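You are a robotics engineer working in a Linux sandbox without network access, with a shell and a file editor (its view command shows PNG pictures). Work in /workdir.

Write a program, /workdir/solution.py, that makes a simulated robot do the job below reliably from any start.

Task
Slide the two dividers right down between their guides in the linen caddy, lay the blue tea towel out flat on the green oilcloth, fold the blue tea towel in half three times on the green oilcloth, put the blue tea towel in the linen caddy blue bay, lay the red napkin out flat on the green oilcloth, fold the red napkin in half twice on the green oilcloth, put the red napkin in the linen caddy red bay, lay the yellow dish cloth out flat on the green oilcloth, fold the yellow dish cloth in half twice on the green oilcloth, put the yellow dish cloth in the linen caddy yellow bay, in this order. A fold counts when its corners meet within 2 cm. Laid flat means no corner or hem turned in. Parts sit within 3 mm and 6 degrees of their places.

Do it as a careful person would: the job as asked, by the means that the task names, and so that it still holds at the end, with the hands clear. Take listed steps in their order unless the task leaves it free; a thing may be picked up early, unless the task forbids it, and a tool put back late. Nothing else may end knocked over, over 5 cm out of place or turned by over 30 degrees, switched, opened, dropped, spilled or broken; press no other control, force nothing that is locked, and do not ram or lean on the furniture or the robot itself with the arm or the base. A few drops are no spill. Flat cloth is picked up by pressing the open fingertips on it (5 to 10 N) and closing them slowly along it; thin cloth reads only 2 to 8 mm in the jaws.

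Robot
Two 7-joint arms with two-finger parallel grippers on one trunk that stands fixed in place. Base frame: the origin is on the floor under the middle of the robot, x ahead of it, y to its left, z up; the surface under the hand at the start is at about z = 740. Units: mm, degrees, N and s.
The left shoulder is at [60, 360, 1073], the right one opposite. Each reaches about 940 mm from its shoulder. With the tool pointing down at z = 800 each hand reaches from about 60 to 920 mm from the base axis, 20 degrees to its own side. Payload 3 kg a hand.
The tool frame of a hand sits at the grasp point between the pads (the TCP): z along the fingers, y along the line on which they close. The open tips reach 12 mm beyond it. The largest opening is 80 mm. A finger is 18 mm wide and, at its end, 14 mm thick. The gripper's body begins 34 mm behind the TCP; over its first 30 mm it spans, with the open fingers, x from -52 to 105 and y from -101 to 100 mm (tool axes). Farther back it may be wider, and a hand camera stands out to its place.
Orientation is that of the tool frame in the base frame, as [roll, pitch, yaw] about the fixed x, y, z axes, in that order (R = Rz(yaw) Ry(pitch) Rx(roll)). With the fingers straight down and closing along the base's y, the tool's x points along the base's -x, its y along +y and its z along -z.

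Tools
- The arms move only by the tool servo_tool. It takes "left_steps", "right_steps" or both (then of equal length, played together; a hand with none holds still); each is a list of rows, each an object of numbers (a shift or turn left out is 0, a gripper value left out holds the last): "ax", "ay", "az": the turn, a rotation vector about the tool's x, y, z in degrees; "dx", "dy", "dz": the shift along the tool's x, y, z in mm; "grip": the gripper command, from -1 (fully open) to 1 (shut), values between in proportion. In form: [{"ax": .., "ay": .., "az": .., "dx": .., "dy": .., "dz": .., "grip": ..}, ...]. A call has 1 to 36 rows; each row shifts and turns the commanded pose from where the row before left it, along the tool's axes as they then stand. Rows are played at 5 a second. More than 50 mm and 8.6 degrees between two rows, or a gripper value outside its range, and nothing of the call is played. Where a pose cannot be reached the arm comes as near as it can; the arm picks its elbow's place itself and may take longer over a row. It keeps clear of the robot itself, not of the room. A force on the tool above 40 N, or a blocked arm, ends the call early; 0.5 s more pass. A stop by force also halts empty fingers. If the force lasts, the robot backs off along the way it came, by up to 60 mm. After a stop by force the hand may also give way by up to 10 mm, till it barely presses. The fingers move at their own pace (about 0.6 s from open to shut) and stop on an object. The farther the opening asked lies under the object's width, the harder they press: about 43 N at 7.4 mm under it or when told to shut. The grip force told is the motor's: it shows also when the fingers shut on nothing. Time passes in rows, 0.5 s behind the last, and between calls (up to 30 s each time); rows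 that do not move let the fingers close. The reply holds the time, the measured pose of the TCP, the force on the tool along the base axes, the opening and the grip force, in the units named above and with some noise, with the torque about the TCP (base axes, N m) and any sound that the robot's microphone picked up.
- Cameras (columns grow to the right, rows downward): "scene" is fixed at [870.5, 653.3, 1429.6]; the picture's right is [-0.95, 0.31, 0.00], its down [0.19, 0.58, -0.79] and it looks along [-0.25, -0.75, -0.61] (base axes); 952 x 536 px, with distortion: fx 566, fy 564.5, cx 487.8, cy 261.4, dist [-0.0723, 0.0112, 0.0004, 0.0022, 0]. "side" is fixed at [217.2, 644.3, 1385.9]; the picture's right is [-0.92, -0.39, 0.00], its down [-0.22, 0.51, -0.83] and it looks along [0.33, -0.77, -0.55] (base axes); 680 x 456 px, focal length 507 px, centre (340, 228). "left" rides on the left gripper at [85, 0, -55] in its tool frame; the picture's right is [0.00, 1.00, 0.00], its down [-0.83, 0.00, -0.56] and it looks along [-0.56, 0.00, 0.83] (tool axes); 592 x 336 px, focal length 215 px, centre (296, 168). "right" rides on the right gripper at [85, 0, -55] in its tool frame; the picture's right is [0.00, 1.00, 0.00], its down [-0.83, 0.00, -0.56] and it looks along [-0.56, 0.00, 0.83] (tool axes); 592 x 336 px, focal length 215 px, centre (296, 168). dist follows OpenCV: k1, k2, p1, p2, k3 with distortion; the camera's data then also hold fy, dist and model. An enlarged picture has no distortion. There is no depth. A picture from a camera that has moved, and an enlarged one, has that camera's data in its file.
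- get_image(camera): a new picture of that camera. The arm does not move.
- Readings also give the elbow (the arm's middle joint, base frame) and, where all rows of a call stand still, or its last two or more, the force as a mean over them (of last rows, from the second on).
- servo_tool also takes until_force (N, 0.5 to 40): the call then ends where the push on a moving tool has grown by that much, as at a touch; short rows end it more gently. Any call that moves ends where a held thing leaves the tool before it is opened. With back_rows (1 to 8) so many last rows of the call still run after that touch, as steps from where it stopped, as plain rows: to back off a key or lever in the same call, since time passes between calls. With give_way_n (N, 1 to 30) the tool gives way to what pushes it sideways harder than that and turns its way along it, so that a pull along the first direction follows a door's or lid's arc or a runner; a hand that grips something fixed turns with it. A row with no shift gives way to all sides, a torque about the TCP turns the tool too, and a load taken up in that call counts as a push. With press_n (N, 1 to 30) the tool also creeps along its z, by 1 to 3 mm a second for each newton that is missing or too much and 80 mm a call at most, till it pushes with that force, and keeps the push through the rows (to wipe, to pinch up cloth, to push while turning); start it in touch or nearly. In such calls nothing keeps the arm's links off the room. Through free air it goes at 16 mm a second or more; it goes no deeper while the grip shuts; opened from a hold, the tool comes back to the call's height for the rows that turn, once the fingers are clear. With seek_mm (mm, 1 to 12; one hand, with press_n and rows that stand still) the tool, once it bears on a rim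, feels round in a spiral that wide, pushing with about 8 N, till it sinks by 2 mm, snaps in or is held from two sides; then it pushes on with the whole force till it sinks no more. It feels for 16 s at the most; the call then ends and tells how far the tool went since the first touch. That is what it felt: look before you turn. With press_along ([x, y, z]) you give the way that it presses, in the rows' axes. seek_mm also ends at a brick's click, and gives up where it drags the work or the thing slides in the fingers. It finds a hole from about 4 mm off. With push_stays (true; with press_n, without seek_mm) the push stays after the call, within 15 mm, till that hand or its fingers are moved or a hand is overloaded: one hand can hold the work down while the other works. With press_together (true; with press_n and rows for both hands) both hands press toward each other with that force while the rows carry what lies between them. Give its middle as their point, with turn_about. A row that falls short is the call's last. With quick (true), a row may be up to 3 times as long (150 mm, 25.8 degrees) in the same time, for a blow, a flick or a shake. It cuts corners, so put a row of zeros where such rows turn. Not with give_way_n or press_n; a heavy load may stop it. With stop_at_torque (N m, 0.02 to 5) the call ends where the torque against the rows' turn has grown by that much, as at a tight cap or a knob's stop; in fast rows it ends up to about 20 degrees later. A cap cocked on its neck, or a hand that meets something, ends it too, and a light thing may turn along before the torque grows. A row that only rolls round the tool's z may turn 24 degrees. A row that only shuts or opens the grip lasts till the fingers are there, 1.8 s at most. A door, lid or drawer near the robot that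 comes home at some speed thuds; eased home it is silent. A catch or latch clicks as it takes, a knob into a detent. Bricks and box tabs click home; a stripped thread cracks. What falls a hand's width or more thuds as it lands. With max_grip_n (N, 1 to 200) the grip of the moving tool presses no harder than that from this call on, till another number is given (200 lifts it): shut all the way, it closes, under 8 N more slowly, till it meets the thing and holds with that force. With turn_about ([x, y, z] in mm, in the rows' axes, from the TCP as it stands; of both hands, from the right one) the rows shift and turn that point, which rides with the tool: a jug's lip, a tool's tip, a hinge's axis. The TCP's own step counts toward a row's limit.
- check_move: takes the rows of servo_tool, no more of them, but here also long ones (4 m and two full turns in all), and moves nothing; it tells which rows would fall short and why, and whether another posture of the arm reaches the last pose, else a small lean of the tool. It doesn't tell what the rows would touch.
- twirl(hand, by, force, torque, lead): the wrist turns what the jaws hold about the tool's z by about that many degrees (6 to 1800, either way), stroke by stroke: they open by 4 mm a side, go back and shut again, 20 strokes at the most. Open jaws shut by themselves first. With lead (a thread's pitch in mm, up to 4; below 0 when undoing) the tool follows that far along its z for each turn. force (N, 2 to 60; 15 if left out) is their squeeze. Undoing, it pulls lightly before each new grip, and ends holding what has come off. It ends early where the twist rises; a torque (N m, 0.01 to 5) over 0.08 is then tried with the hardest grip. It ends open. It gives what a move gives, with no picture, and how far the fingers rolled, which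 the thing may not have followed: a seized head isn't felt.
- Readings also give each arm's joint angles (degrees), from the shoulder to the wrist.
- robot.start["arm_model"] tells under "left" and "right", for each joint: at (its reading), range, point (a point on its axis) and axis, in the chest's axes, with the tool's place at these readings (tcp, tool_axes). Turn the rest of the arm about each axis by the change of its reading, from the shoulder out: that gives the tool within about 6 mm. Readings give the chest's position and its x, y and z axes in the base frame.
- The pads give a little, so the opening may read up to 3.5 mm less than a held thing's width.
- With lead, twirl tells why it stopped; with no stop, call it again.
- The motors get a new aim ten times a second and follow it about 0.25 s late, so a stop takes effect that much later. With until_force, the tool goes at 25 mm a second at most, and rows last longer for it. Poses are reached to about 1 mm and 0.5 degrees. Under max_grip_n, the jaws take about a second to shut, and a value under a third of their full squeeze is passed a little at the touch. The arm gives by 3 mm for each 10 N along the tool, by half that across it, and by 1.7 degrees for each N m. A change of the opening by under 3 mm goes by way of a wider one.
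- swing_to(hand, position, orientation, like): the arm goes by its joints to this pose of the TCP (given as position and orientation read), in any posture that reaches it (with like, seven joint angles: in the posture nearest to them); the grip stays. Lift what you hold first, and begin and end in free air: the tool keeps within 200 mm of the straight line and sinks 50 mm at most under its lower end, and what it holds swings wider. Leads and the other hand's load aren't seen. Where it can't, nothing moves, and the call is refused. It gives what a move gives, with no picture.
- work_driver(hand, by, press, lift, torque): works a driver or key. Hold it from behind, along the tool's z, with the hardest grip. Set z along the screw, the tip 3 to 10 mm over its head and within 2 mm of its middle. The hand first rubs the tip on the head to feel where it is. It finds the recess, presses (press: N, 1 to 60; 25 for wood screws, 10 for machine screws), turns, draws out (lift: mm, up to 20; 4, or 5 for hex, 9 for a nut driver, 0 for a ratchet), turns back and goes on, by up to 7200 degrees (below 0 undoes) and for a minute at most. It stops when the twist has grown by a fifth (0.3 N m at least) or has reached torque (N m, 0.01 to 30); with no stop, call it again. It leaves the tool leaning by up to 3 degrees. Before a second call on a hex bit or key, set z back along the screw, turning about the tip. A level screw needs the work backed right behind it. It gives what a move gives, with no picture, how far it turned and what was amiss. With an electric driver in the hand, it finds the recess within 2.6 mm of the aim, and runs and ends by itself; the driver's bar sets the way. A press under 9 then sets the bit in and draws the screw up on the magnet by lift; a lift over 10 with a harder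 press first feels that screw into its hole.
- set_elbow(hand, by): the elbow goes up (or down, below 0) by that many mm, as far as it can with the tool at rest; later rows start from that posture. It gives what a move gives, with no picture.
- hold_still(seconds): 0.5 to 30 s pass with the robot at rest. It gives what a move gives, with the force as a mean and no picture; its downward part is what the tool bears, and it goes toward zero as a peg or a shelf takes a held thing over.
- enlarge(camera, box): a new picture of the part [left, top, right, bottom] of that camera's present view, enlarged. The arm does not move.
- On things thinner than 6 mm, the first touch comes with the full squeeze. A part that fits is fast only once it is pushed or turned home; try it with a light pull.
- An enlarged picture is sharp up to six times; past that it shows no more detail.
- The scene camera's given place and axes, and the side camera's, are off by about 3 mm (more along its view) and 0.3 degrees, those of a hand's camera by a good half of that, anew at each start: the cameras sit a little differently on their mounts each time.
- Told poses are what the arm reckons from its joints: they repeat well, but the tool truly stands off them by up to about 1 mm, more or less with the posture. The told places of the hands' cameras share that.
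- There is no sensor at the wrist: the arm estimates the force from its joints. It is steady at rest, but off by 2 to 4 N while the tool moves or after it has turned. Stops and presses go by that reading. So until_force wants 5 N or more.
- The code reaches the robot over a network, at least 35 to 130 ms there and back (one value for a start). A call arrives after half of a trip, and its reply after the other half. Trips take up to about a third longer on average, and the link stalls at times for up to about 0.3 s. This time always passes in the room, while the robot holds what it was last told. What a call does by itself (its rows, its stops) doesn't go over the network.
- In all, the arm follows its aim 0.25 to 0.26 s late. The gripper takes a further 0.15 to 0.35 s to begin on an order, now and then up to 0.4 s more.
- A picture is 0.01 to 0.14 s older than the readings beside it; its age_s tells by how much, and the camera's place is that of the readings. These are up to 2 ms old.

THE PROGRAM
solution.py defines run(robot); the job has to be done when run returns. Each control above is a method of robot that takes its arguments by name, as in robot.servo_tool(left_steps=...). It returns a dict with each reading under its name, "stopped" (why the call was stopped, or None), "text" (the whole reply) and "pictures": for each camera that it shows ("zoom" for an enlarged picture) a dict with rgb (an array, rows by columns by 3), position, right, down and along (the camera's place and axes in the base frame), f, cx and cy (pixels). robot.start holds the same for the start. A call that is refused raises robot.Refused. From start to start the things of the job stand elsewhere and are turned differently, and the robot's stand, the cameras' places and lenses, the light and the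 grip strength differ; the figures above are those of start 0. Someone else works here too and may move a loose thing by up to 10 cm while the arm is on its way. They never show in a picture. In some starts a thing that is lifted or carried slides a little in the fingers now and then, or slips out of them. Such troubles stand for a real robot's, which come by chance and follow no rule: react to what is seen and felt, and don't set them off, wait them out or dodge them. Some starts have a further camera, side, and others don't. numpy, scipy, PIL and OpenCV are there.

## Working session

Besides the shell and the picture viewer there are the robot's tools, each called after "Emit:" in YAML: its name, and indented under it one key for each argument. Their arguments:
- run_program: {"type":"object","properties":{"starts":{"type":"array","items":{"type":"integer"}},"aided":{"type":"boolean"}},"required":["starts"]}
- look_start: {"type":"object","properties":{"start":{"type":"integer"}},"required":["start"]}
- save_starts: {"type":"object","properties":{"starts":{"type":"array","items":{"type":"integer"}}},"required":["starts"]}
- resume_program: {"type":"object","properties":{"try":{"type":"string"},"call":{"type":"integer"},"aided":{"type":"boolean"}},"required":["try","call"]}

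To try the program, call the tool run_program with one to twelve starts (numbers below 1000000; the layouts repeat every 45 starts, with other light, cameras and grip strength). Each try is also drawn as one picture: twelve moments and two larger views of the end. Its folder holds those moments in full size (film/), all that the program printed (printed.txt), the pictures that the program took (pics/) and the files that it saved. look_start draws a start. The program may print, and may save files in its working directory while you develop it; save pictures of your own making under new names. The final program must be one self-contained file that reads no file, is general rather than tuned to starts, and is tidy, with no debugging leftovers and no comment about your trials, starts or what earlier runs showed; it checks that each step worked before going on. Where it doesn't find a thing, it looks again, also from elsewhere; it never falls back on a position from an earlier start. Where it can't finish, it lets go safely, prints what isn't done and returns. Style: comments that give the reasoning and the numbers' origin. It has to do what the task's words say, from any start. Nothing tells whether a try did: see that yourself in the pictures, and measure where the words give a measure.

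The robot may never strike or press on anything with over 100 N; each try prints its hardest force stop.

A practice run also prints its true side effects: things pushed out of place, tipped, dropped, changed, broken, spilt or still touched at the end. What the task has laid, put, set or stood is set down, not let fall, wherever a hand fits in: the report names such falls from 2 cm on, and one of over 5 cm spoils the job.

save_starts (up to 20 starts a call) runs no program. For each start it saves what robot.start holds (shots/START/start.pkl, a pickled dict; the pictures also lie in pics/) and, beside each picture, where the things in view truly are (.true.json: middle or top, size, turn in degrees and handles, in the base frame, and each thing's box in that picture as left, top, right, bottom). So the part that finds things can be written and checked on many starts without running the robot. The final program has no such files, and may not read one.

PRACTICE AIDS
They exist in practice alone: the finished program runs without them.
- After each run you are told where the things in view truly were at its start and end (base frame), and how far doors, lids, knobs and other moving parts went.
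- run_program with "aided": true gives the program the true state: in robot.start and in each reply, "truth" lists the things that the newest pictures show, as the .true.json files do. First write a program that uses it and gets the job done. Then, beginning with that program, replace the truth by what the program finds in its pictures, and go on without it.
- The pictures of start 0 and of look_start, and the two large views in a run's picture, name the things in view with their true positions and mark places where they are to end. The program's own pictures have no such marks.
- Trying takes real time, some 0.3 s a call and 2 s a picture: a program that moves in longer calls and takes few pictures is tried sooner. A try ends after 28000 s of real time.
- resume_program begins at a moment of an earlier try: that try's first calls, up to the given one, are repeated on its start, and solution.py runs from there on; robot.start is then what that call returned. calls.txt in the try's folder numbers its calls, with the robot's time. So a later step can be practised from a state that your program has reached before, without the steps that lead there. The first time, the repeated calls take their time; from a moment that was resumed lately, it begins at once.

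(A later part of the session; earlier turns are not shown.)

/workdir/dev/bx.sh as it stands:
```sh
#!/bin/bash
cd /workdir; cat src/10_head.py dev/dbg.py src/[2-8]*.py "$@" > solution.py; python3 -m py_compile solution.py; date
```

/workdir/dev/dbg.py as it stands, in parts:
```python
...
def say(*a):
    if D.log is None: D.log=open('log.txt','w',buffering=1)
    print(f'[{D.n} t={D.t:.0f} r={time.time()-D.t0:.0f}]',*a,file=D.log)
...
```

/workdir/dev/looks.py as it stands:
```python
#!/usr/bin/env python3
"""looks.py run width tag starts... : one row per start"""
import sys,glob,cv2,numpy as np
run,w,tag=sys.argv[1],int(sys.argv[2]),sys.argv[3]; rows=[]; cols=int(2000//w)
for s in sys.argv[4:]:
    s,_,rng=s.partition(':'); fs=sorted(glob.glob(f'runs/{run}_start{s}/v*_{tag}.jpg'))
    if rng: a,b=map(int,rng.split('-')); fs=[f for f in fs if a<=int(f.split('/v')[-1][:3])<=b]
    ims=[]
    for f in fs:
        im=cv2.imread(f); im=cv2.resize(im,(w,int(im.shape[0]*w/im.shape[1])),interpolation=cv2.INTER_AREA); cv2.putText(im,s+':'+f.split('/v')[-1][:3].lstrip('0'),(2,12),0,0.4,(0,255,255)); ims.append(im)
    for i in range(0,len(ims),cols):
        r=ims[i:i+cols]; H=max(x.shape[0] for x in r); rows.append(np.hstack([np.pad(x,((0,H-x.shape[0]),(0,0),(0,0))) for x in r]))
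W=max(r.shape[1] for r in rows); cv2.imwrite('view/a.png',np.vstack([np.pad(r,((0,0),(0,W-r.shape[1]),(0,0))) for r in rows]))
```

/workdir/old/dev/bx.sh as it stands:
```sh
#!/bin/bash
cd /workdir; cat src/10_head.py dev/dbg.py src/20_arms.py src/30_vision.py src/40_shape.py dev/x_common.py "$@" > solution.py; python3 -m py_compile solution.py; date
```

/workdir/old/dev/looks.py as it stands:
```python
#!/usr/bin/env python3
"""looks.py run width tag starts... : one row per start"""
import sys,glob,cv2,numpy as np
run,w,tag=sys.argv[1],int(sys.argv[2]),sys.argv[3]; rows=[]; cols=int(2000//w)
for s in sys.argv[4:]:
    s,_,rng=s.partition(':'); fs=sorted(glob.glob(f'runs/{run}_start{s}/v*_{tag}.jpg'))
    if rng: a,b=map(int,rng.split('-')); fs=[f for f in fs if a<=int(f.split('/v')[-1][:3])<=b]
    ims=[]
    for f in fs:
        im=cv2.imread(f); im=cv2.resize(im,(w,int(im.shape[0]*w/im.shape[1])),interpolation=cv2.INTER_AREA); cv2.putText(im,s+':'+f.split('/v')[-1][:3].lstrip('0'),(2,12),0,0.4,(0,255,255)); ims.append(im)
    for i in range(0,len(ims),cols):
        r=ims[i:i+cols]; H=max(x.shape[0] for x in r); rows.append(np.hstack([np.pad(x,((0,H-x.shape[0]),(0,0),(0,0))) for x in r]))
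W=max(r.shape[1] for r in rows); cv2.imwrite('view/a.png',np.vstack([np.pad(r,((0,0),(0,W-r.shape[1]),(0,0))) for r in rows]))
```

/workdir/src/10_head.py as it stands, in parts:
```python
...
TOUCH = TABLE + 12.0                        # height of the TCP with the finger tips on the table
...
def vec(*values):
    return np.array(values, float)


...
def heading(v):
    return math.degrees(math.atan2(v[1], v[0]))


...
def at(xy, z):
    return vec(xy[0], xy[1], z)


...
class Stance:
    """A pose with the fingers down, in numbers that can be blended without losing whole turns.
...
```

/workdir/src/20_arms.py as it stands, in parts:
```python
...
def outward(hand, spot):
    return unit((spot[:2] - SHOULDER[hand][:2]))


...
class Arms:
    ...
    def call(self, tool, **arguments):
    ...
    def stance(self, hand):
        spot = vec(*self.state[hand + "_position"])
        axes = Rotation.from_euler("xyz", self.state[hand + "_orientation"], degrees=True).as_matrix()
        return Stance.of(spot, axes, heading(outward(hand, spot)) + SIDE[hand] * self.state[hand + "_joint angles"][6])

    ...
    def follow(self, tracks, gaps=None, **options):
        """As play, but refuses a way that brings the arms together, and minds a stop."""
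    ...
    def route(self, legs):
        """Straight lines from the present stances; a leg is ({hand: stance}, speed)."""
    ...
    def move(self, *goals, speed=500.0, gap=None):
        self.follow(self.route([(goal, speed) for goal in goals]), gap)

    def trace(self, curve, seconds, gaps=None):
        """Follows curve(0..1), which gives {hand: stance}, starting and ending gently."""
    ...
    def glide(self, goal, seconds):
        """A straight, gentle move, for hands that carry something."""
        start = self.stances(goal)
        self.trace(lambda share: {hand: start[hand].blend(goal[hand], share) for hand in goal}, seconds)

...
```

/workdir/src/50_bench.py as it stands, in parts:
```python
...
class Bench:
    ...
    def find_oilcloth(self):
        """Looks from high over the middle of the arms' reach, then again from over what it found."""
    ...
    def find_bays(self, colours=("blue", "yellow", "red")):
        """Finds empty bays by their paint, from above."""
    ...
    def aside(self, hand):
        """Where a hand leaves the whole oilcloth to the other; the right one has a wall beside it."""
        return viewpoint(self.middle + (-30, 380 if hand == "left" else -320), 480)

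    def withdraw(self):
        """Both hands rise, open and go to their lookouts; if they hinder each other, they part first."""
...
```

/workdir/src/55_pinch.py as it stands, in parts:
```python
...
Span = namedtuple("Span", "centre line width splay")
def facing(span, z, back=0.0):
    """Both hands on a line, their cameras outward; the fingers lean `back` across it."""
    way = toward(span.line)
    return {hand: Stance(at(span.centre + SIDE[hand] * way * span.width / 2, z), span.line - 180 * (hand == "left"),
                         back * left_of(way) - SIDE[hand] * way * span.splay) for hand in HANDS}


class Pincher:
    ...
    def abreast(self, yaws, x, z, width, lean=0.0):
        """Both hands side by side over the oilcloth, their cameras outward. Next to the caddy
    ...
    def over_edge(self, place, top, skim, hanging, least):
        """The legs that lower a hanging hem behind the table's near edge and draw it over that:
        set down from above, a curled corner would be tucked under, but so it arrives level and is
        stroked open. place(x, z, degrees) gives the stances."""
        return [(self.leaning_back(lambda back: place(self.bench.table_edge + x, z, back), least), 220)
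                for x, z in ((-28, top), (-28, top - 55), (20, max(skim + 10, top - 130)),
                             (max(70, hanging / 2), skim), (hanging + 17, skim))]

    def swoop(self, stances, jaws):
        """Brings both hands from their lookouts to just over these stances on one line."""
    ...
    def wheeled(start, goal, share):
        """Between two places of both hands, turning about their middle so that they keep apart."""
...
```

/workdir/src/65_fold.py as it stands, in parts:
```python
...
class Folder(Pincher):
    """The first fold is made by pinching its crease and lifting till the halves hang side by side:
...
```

```bash
cd /workdir; cat > dev/e22.py <<'E'
def run(robot):
    b=Bench(robot); a=b.arms; fo=Folder(b); b.find_oilcloth(); a.move({'left':b.aside('left')}); b.find_bays(); O=b.middle
    def show(tag): say(tag,np.round(a.stance('right').spot),np.round(a.state['right_joint angles']),'elbow',np.round(a.state['right_elbow']),'room',round(a.state['right_elbow'][1]-O[1]+400))
    def bias(by):
        st=a.stance('right'); j=list(a.state['right_joint angles']); j[0],j[2],j[4]=heading(outward('right',st.spot))-by,by,0.0
        a.call('swing_to',hand='right',position=list(map(float,st.spot)),like=j,orientation=a.state['right_orientation']); show(f'bias{by}')
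    for by in (0,25,45):
      for kind in 'MS':
        try:
            b.withdraw(); bias(by)
            if kind=='M':
                span=Span(O-(35,0),0,260,4); fo.swoop(facing(span,TOUCH+50),46); show('down')
                top=TOUCH+210; a.glide(facing(span,top),1.7); show('up')
                square=span._replace(line=90.0); end=O-(10,0)
                legs=fo.over_edge(lambda x,z,back: facing(square._replace(centre=vec(x,end[1])),z,back),top,TOUCH+70,189,18)
                brink,back=vec(b.table_edge-28,end[1]),-legs.pop(0)[0]['right'].lean[0]
                for s0,s1 in ((0,.33),(.33,.66),(.66,1)):
                    a.trace(lambda s:(lambda share:facing(span._replace(centre=span.centre+(brink-span.centre)*share,line=90*share),top,back*share))(s0+(s1-s0)*s),1.0); show('turn')
                a.follow(a.route(legs[:3])); show('on')
            else:
                st={'left':Stance(at(O+(60,160),TOUCH+70),-120),'right':Stance(at(O+(-120,-10),TOUCH+70),70)}; a.move(st); show('down')
                yaws={'left':-90,'right':90}; al=fo.abreast(yaws,O[0]+20,1100,330); a.trace(lambda s:fo.wheeled(st,al,s),2.4); show('aloft')
                legs=fo.over_edge(lambda x,z,back:fo.abreast(yaws,x,z,330,-back),1150,TOUCH+70,270,0); a.glide(legs[0][0],1.6); show('brink'); a.follow(a.route(legs[1:3])); show('low')
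        except Trouble as t: show('FAIL '+str(t)[:50]); a.call('set_elbow',hand='right',by=60); show('set')
E
dev/bx.sh dev/e22.py
```

```text
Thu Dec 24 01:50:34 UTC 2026
```

Emit:
run_program:
  starts: [99,119]
  aided: true

```text
start 99: the program ran to its end; ended at 122 s after 61 calls; force stops 0; side effects: none; picture: runs/075_start99/film.png
truly, at the start (base frame, mm): divider middle [699.0, -87.0, 769.0], turned 103.0 degrees; divider middle [748.0, -76.0, 769.0], turned 103.0 degrees; blue tea towel middle [489.0, -73.0, 759.0], its own corners [[477.0, -210.0, 745.0], [439.0, -93.0, 741.0], [520.0, 7.0, 741.0], [627.0, -60.0, 743.0]], 29% lying open; green oilcloth top [471.0, -90.0, 740.0], turned 90.0 degrees; linen caddy blue bay top [376.0, -445.0, 746.0], turned 90.0 degrees; red napkin middle [377.0, 263.0, 755.0], its own corners [[400.0, 200.0, 741.0], [473.0, 283.0, 765.0], [408.0, 399.0, 741.0], [295.0, 246.0, 741.0]], 36% lying open; linen caddy red bay top [714.0, -445.0, 746.0], turned 90.0 degrees; yellow dish cloth middle [666.0, 287.0, 755.0], its own corners [[764.0, 316.0, 745.0], [707.0, 322.0, 742.0], [661.0, 270.0, 775.0], [684.0, 181.0, 742.0]], 28% lying open; linen caddy yellow bay top [536.0, -445.0, 746.0], turned 90.0 degrees; linen caddy middle [554.0, -445.0, 762.0], turned -90.0 degrees; divider stand middle [724.0, -81.0, 750.0], turned 103.0 degrees; green baguette pizza middle [466.0, 461.0, 761.0], turned 88.0 degrees
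truly, at the end (base frame, mm): divider middle [699.0, -87.0, 769.0], turned 103.0 degrees; divider middle [748.0, -76.0, 769.0], turned 103.0 degrees; blue tea towel middle [489.0, -73.0, 759.0], its own corners [[477.0, -210.0, 745.0], [439.0, -93.0, 741.0], [520.0, 7.0, 741.0], [627.0, -60.0, 743.0]], 29% lying open; green oilcloth top [471.0, -90.0, 740.0], turned 90.0 degrees; linen caddy blue bay top [376.0, -445.0, 746.0], turned 90.0 degrees; red napkin middle [377.0, 263.0, 755.0], its own corners [[400.0, 200.0, 741.0], [473.0, 283.0, 765.0], [408.0, 399.0, 741.0], [295.0, 246.0, 741.0]], 36% lying open; linen caddy red bay top [714.0, -445.0, 746.0], turned 90.0 degrees; yellow dish cloth middle [666.0, 287.0, 755.0], its own corners [[764.0, 316.0, 745.0], [707.0, 322.0, 742.0], [661.0, 270.0, 775.0], [684.0, 181.0, 742.0]], 28% lying open; linen caddy yellow bay top [536.0, -445.0, 746.0], turned 90.0 degrees; linen caddy middle [554.0, -445.0, 762.0], turned -90.0 degrees

start 119: the program ran to its end; ended at 112 s after 56 calls; force stops 0; side effects: none; picture: runs/075_start119/film.png
truly, at the start (base frame, mm): divider middle [785.0, -145.0, 769.0], turned 73.0 degrees; divider middle [833.0, -160.0, 769.0], turned 73.0 degrees; blue tea towel middle [555.0, -49.0, 762.0], its own corners [[526.0, -179.0, 745.0], [508.0, -65.0, 741.0], [589.0, 26.0, 741.0], [626.0, -114.0, 752.0]], 26% lying open; green oilcloth top [521.0, -40.0, 740.0], turned 90.0 degrees; linen caddy blue bay top [426.0, -395.0, 746.0], turned 90.0 degrees; red napkin middle [455.0, 229.0, 756.0], its own corners [[463.0, 180.0, 741.0], [545.0, 257.0, 764.0], [454.0, 359.0, 741.0], [348.0, 197.0, 741.0]], 32% lying open; linen caddy red bay top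 [764.0, -395.0, 746.0], turned 90.0 degrees; yellow dish cloth middle [705.0, 264.0, 754.0], its own corners [[817.0, 304.0, 746.0], [759.0, 303.0, 741.0], [567.0, 241.0, 741.0], [720.0, 151.0, 742.0]], 41% lying open; linen caddy yellow bay top [586.0, -395.0, 746.0], turned 90.0 degrees; linen caddy middle [604.0, -395.0, 762.0], turned -90.0 degrees; divider stand middle [809.0, -152.0, 750.0], turned 73.0 degrees; green baguette pizza middle [516.0, 511.0, 761.0], turned 88.0 degrees
truly, at the end (base frame, mm): divider middle [785.0, -145.0, 769.0], turned 73.0 degrees; divider middle [833.0, -160.0, 769.0], turned 73.0 degrees; blue tea towel middle [555.0, -49.0, 762.0], its own corners [[526.0, -179.0, 745.0], [508.0, -65.0, 741.0], [589.0, 26.0, 741.0], [626.0, -114.0, 752.0]], 26% lying open; green oilcloth top [521.0, -40.0, 740.0], turned 90.0 degrees; linen caddy blue bay top [426.0, -395.0, 746.0], turned 90.0 degrees; red napkin middle [455.0, 229.0, 756.0], its own corners [[463.0, 180.0, 741.0], [545.0, 257.0, 764.0], [454.0, 359.0, 741.0], [348.0, 197.0, 741.0]], 32% lying open; linen caddy red bay top [764.0, -395.0, 746.0], turned 90.0 degrees; yellow dish cloth middle [705.0, 264.0, 754.0], its own corners [[817.0, 304.0, 746.0], [759.0, 303.0, 741.0], [567.0, 241.0, 741.0], [720.0, 151.0, 742.0]], 41% lying open; linen caddy yellow bay top [586.0, -395.0, 746.0], turned 90.0 degrees; linen caddy middle [604.0, -395.0, 762.0], turned -90.0 degrees
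```

```bash
cd /workdir; for s in 99 119; do grep -vE "bay |NOTE|\] elbow" runs/075_start$s/log.txt | cut -d']' -f2- | cut -c1-150; echo; done
```

```text
(no output)
```

```bash
cd /workdir; for s in 99 119; do grep -E "room|STOP" runs/075_start$s/log.txt | cut -d']' -f2- | tr -s ' ' | sed 's/\. / /g; s/\.\]/]/g' | cut -c1-120; echo; done
```

```text
 bias0 [ 524 -281 1107] [ 5 -0 4 111 3 92 8] elbow [ 141 -348 1389] room 143
 down [303 -91 807] [ 12 10 27 161 -43 10 82] elbow [ 174 -296 1373] room 194
 up [303 -90 962] [ 21 -27 31 162 17 41 37] elbow [ -32 -349 1386] room 142
 turn [ 252 -155 962] [ 2 -59 45 174 59 66 -30] elbow [-183 -311 1286] room 180
 turn [ 230 -202 962] [-18 -57 44 171 54 90 -74] elbow [-143 -234 1296] room 256
 turn [ 226 -220 963] [-24 -34 48 159 34 94 -94] elbow [ -34 -253 1367] room 238
 on [ 348 -222 821] [-41 6 61 160 9 34 -77] elbow [ 162 -352 1383] room 138
 bias0 [ 523 -282 1108] [ -1 -1 9 112 4 92 7] elbow [ 137 -349 1390] room 141
 down [ 348 -100 822] [ 19 7 21 158 -10 16 -21] elbow [ 160 -295 1377] room 196
 aloft [ 488 -265 1100] [ 8 -18 8 134 -9 68 -70] elbow [ 36 -351 1399] room 140
 brink [ 226 -264 1150] [ 19 -68 13 155 1 97 -67] elbow [-195 -427 1266] room 64
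 low [ 274 -264 1020] [ 15 -42 12 161 3 82 -70] elbow [ -89 -382 1363] room 109
 bias25 [ 522 -280 1109] [ -6 -1 14 111 4 92 8] elbow [ 138 -348 1390] room 143
 down [303 -90 806] [ -3 12 41 159 -52 13 88] elbow [ 191 -313 1369] room 178
 up [303 -91 962] [ 6 -33 47 161 30 44 27] elbow [ -70 -313 1369] room 178
 turn [ 251 -155 962] [ 1 -60 47 174 61 68 -30] elbow [-187 -305 1279] room 186
 turn [ 229 -203 963] [-18 -58 44 171 54 91 -74] elbow [-145 -232 1292] room 258
 turn [ 226 -220 961] [-25 -34 49 159 34 94 -94] elbow [ -33 -249 1366] room 242
 on [ 348 -221 822] [-42 6 63 160 10 34 -78] elbow [ 159 -351 1384] room 139
 bias25 [ 523 -281 1108] [ -1 -1 9 111 3 92 8] elbow [ 138 -348 1390] room 143
 down [ 348 -100 822] [ 18 7 22 158 -10 16 -21] elbow [ 160 -295 1377] room 196
 aloft [ 486 -266 1099] [ 8 -19 8 134 -9 68 -70] elbow [ 34 -352 1398] room 139
 brink [ 225 -264 1150] [ 20 -68 13 156 1 97 -66] elbow [-194 -431 1266] room 59
 low [ 273 -264 1020] [ 15 -42 11 161 3 81 -69] elbow [ -89 -385 1363] room 106
 bias45 [ 524 -280 1106] [ -5 -0 14 111 3 92 8] elbow [ 141 -348 1389] room 142
 down [302 -90 805] [ -2 12 40 159 -52 13 88] elbow [ 191 -312 1369] room 178
 up [302 -90 962] [ 9 -31 44 161 27 43 29] elbow [ -62 -321 1373] room 170
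 turn [ 252 -155 961] [ 2 -59 46 174 60 66 -30] elbow [-184 -309 1284] room 182
 turn [ 230 -203 963] [-17 -56 43 171 53 90 -73] elbow [-142 -237 1298] room 254
 turn [ 226 -220 962] [-23 -33 47 159 33 94 -94] elbow [ -31 -256 1369] room 234
 on [ 347 -222 822] [-38 5 59 160 12 34 -79] elbow [ 157 -345 1385] room 145
 bias45 [ 524 -279 1107] [-30 -0 39 111 3 92 8] elbow [ 140 -347 1389] room 144
 down [ 348 -101 822] [ -6 9 43 157 -23 17 -12] elbow [ 177 -315 1375] room 176
 aloft [ 488 -264 1100] [-17 -22 31 134 -1 67 -78] elbow [ 24 -305 1393] room 186
 brink [ 225 -264 1149] [ 3 -73 22 156 9 98 -80] elbow [-222 -343 1237] room 148
 low [ 274 -263 1020] [ -3 -46 29 160 13 84 -80] elbow [-114 -311 1345] room 180

 bias0 [ 580 -235 1105] [ 8 11 4 96 4 95 13] elbow [ 200 -335 1367] room 111
 down [356 -45 806] [ 22 16 20 150 -32 15 72] elbow [ 197 -274 1357] room 172
 up [358 -46 962] [ 18 -13 30 150 5 38 43] elbow [ 47 -321 1397] room 125
 turn [ 306 -111 962] [ 32 -28 13 166 22 38 -2] elbow [ -17 -386 1389] room 60
 turn [ 286 -158 962] [ 37 -34 -2 168 20 50 -38] elbow [ -23 -426 1382] room 20
 turn [ 281 -176 962] [ 40 -26 -10 161 13 64 -66] elbow [ 18 -414 1392] room 32
 on [ 403 -177 821] [ 39 11 -13 147 22 39 -83] elbow [ 180 -287 1368] room 159
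 bias0 [ 578 -236 1107] [10 10 2 97 4 95 11] elbow [ 196 -333 1369] room 113
 down [402 -55 822] [ 26 15 14 145 -10 21 -21] elbow [ 193 -273 1358] room 173
 aloft [ 543 -222 1098] [ 12 -7 7 122 -11 70 -67] elbow [ 102 -341 1396] room 105
 brink [ 281 -218 1149] [ 23 -52 12 149 -1 88 -60] elbow [-132 -421 1330] room 25
 low [ 329 -220 1020] [ 19 -39 14 161 -2 63 -59] elbow [ -74 -386 1370] room 60
 bias25 [ 578 -236 1108] [-6 11 20 97 2 95 14] elbow [ 199 -347 1368] room 99
 down [357 -45 806] [ 4 19 36 148 -47 19 82] elbow [ 223 -301 1350] room 145
 up [358 -46 962] [ -3 -17 51 149 17 40 35] elbow [ 18 -293 1390] room 153
 turn [ 306 -110 961] [ 18 -31 30 165 33 41 -10] elbow [ -47 -351 1382] room 95
 turn [ 285 -158 962] [ 21 -34 15 167 30 54 -46] elbow [ -52 -381 1379] room 65
 turn [ 281 -176 962] [ 23 -26 8 160 20 67 -72] elbow [ -3 -375 1393] room 71
 on [ 404 -176 821] [ 20 11 5 147 16 38 -79] elbow [ 189 -305 1368] room 141
 bias25 [ 578 -238 1107] [-10 11 23 97 1 94 14] elbow [ 199 -351 1368] room 95
 down [402 -54 822] [ 9 17 29 144 -21 23 -13] elbow [ 211 -295 1355] room 151
 aloft [ 542 -221 1099] [ -6 -8 25 122 -8 69 -68] elbow [ 96 -329 1396] room 117
 brink [ 281 -219 1150] [ 7 -56 23 149 8 89 -71] elbow [-162 -355 1313] room 91
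 low [ 329 -219 1020] [ 4 -42 29 160 9 64 -69] elbow [-102 -331 1355] room 115
 bias45 [ 578 -236 1108] [-27 14 43 97 -2 95 17] elbow [ 204 -370 1366] room 76
 down [357 -46 806] [-79 -23 135 148 43 18 18] elbow [ 83 -176 1342] room 270
 up [358 -47 962] [-14 -23 63 149 28 42 27] elbow [ -10 -266 1378] room 180
 turn [ 307 -110 962] [ 9 -33 39 164 40 44 -15] elbow [ -67 -328 1372] room 118
 turn [ 285 -158 961] [ 14 -36 23 167 36 56 -51] elbow [ -67 -357 1374] room 89
 turn [ 281 -176 962] [ 14 -26 17 160 24 68 -75] elbow [ -14 -355 1391] room 91
 on [ 404 -176 822] [ 10 11 14 147 13 38 -77] elbow [ 193 -315 1368] room 131
 bias45 [ 577 -237 1107] [-27 14 42 97 -3 95 17] elbow [ 204 -370 1366] room 76
 down [403 -56 821] [ -5 20 41 143 -34 25 -4] elbow [ 232 -320 1348] room 126
 aloft [ 542 -220 1100] [-26 -10 44 122 -5 69 -71] elbow [ 91 -312 1395] room 134
 brink [ 281 -218 1148] [ -4 -61 30 149 14 91 -79] elbow [-178 -300 1289] room 146
 low [ 329 -219 1021] [ -8 -48 41 160 20 67 -78] elbow [-126 -280 1329] room 166
```

```bash
cd /workdir; grep -E "\] act|\] look" runs/074_start103/log.txt | cut -d']' -f2- | cut -c1-150 | sed -n 6,44p; python3 dev/looks.py 074 400 look 103:3-14; grep -E "\] act|\] look|TROUBLE|STOP|WITHDRAW" runs/074_start109/log.txt | cut -c1-170 | tail -22
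```

```text
 act A1.00  
 look 17 0.99 own [[433,-273,745],[428,138,741],[713,152,741],[717,-251,753]] open 0.97 top 753.0
 act mid  [ 8.  0. 13.  2.]
 look 18 0.97 own [[416,-247,745],[426,155,741],[708,166,741],[697,-235,753]] open 0.96 top 755.0
 act wipe [4.7 1.  1.  0.6] [ 7.  1. 12.  5.]
 look 19 0.75 own [[341,-242,681],[357,169,688],[580,175,741],[577,-226,753]] open 0.79 top 753.0
 act in  
 look 20 1.00 own [[411,-250,745],[412,160,741],[701,166,741],[700,-236,754]] open 0.99 top 754.0
 act crimp [4.5 0.  0.  0.8] [ 7.  1. 10.  2.]
 look 21 1.00 own [[411,-250,745],[436,141,741],[697,169,741],[700,-235,754]] open 0.99 top 754.0
 act crimp [5.  0.  2.6 1.1] [ 8.  0. 27.  1.]
 look 22 1.00 own [[417,-254,745],[437,139,741],[697,169,741],[709,-244,747]] open 0.99 top 754.0
 act crimp [0.7 0.3 2.7 0.4] [ 4.  1. 26.  1.]
 look 23 1.00 own [[417,-254,745],[431,138,748],[694,171,741],[708,-241,747]] open 0.99 top 754.0
 act wipe [0.2 0.4 2.9 1.4] [ 3.  1. 28.  0.]
 look 24 0.69 own [[346,-247,652],[357,142,678],[561,166,741],[558,-247,747]] open 0.72 top 748.0
 act in  
 look 25 1.00 own [[387,-249,745],[409,144,741],[683,163,741],[680,-249,747]] open 0.99 top 753.0
 act brush [0.3 0.3 1.5 0.8] [ 5.  1. 19.  0.]
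 look 26 1.00 own [[387,-249,745],[408,143,741],[682,163,741],[680,-249,747]] open 0.99 top 751.0
 act A1.33 [0.1 0.3 0.5 0.9] [ 5.  1. 16.  1.]
 look 27 0.96 own [[422,-255,745],[441,145,741],[718,158,741],[713,-245,747]] open 0.94 top 762.0
 act wipe [0.1 0.1 0.8 0.4] [ 2.  2. 18.  2.]
 look 28 0.75 own [[344,-247,671],[359,152,690],[578,169,741],[576,-242,747]] open 0.77 top 747.0
 act in  
 look 29 1.01 own [[406,-250,745],[420,151,741],[699,165,741],[698,-246,747]] open 1.0 top 754.0
 act crimp [1.  0.5 2.2 0.8] [ 5.  2. 16.  1.]
 look 30 1.00 own [[406,-250,745],[430,137,746],[696,167,741],[698,-246,747]] open 1.0 top 757.0
 act crimp [1.3 0.2 3.  0.6] [ 5.  3. 27.  1.]
 look 31 1.01 own [[406,-250,745],[430,139,741],[691,171,741],[697,-242,747]] open 0.99 top 752.0
 act wipe [2.3 0.1 2.4 0.8] [ 6.  3. 27.  0.]
 look 32 0.70 own [[346,-246,652],[363,141,679],[562,168,741],[559,-245,747]] open 0.73 top 747.0
 act in  
 look 33 1.01 own [[391,-250,744],[405,148,741],[685,164,741],[684,-248,747]] open 1.0 top 755.0
 act crimp [1.  0.5 2.1 0.9] [ 5.  3. 17.  0.]
 look 34 1.01 own [[391,-250,744],[417,137,746],[682,166,741],[684,-246,747]] open 0.99 top 755.0
 act brush [1.5 1.2 2.4 0.7] [ 6.  3. 28.  0.]
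 look 35 1.01 own [[391,-250,744],[416,140,742],[682,166,741],[684,-246,747]] open 0.99 top 750.0
 act A1.32 [1.2 0.2 1.8 0.9] [ 6.  3. 21.  0.]
[612 t=1010 r=2206] STOP servo_tool row 3 (right hand): the arm was blocked [317, 103, 1021] [24, -17, 13, 142, 18, 76, -17] [319, -322, 1056] [46, -38, -30, 150, -18, 94
[614 t=1012 r=2210] STOP servo_tool row 2 (right hand): the arm was blocked [317, 104, 1021] [24, -17, 13, 142, 18, 76, -17] [318, -326, 1060] [46, -38, -30, 149, -18, 95
[619 t=1017 r=2221] look 73 0.19 own [[246,165,703],[345,-43,768],[339,-126,742],[255,104,727]] open 0.24 top 820.0
[619 t=1017 r=2221] act in  
[625 t=1028 r=2245] look 74 0.26 own [[294,113,744],[470,-68,768],[451,-156,741],[337,58,741]] open 0.27 top 817.0
[625 t=1028 r=2245] act drape  
[641 t=1054 r=2315] look 75 0.32 own [[354,52,744],[498,-200,741],[508,-236,741],[490,-190,764]] open 0.33 top 782.0
[641 t=1054 r=2315] act A0.55  
[660 t=1087 r=2397] look 76 0.42 own [[309,92,741],[551,-218,755],[405,-236,745],[386,-172,742]] open 0.43 top 777.0
[660 t=1087 r=2397] act A0.73  
[668 t=1103 r=2432] STOP servo_tool row 7 (right hand): the arm was blocked (forearm on something outside) [304, 86, 1029] [28, -20, 13, 144, 19, 73, -13] [304, -284, 102
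[668 t=1103 r=2432] TROUBLE stopped in row 7 (right hand): the arm was blocked (forearm on something outside); the commanded pose is now the measured one
[670 t=1105 r=2436] STOP servo_tool row 2 (right hand): the arm was blocked [305, 88, 1028] [28, -20, 13, 144, 19, 73, -13] [303, -287, 1030] [48, -40, -26, 156, -17, 86,
[672 t=1108 r=2441] STOP servo_tool row 2 (right hand): the arm was blocked (forearm on something outside) [304, 86, 1029] [28, -20, 13, 144, 19, 73, -13] [303, -290, 103
[677 t=1113 r=2449] look 77 0.18 own [[246,147,717],[357,-44,741],[335,-135,746],[336,132,741]] open 0.23 top 807.0
[677 t=1113 r=2449] act in  
[683 t=1124 r=2471] look 78 0.23 own [[334,119,741],[478,-74,741],[450,-165,742],[417,105,741]] open 0.24 top 793.0
[683 t=1124 r=2471] act D0.37  
[693 t=1146 r=2557] STOP servo_tool row 2 (right hand): the arm was blocked (forearm on something outside) [231, 56, 1092] [32, -37, 22, 147, 19, 74, -27] [232, -254, 109
[693 t=1146 r=2557] TROUBLE stopped in row 2 (right hand): the arm was blocked (forearm on something outside); the commanded pose is now the measured one
[695 t=1148 r=2564] STOP servo_tool row 2 (right hand): the arm was blocked [231, 56, 1093] [32, -37, 22, 147, 19, 74, -27] [231, -257, 1096] [36, -61, 1, 160, -5, 93, -5
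[697 t=1151 r=2568] STOP servo_tool row 2 (right hand): the arm was blocked (forearm on something outside) [231, 55, 1093] [32, -37, 22, 147, 19, 74, -27] [230, -261, 110
```

View /workdir/view/a.png

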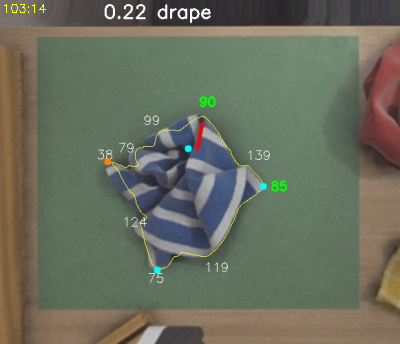

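```bash
cd /workdir; mkdir -p old/ctx16; cp src/*.py old/ctx16/; grep -n "withdraw\|raise_elbow\|lookout" src/52_caddy.py; sed -n '/def fit_both/,$p' src/52_caddy.py; grep swing runs/075_start119/calls.txt | head -4; grep -B1 swing runs/075_start119/calls.txt | sed -n 4,12p; sed -n 1,32p src/10_head.py; grep -n "^def \|^[A-Z_, ]* = " src/10_head.py | cut -c1-110 | tail -22
```

```text
155:            self.arms.raise_elbow("right")
344:                self.arms.raise_elbow("right")
    def fit_both(self):
        for number in (1, 0):
            self.astray, self.misses = False, 0
            for _ in range(14):
                try:
                    last_seen = self.free_hands()
                    if not self.astray:
                        self.fetch(number + 1)
                    elif not self.retrieve(last_seen):
                        continue
                    if self.insert(self.bench.slots()[number]):
                        break
                except Trouble as trouble:
                    say('FIT', trouble)                                                     #DBG
            else:
                self.free_hands()
                raise Trouble("a divider could not be put in")
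8 8.1 s swing_to
17 26.2 s swing_to
18 27.8 s swing_to
19 28.7 s swing_to
16 24.9 s servo_tool
17 26.2 s swing_to
18 27.8 s swing_to
19 28.7 s swing_to
--
24 41.0 s servo_tool
25 43.0 s swing_to
26 44.9 s swing_to
--
import contextlib
import itertools
import math
from collections import namedtuple

import cv2
import numpy as np
from scipy import ndimage, optimize
from scipy.spatial.transform import Rotation

HANDS = ("left", "right")
OTHER = {"left": "right", "right": "left"}
SIDE = {"left": 1.0, "right": -1.0}         # the sign of y on each hand's own side
UP = np.array([0.0, 0.0, 1.0])

TABLE = 740.0                               # height of the table top, as given
TOUCH = TABLE + 12.0                        # height of the TCP with the finger tips on the table
FLOOR = TABLE + 6.0                         # of the caddy, and of the slots in the dividers' stand
GIVE = 0.3                                  # mm that an arm gives for each newton along the tool
LAYER = 2.0                                 # what one layer of cloth reads in the jaws


class Trouble(Exception):
    """A step did not go as planned; the caller tries again or gives up."""


def vec(*values):
    return np.array(values, float)


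def unit(v):
    return v / max(np.linalg.norm(v), 1e-9)
11:HANDS = ("left", "right")
12:OTHER = {"left": "right", "right": "left"}
13:SIDE = {"left": 1.0, "right": -1.0}         # the sign of y on each hand's own side
14:UP = np.array([0.0, 0.0, 1.0])
16:TABLE = 740.0                               # height of the table top, as given
17:TOUCH = TABLE + 12.0                        # height of the TCP with the finger tips on the table
18:FLOOR = TABLE + 6.0                         # of the caddy, and of the slots in the dividers' stand
19:GIVE = 0.3                                  # mm that an arm gives for each newton along the tool
20:LAYER = 2.0                                 # what one layer of cloth reads in the jaws
27:def vec(*values):
31:def unit(v):
35:def dist(a, b):
39:def heading(v):
43:def toward(angle):
47:def left_of(v):
51:def turned(v, angle):
56:def wrap(angle, about=0.0, period=360.0):
60:def at(xy, z):
64:def eased(share):
68:def tilt(lean):
114:def each(stances, change):
```

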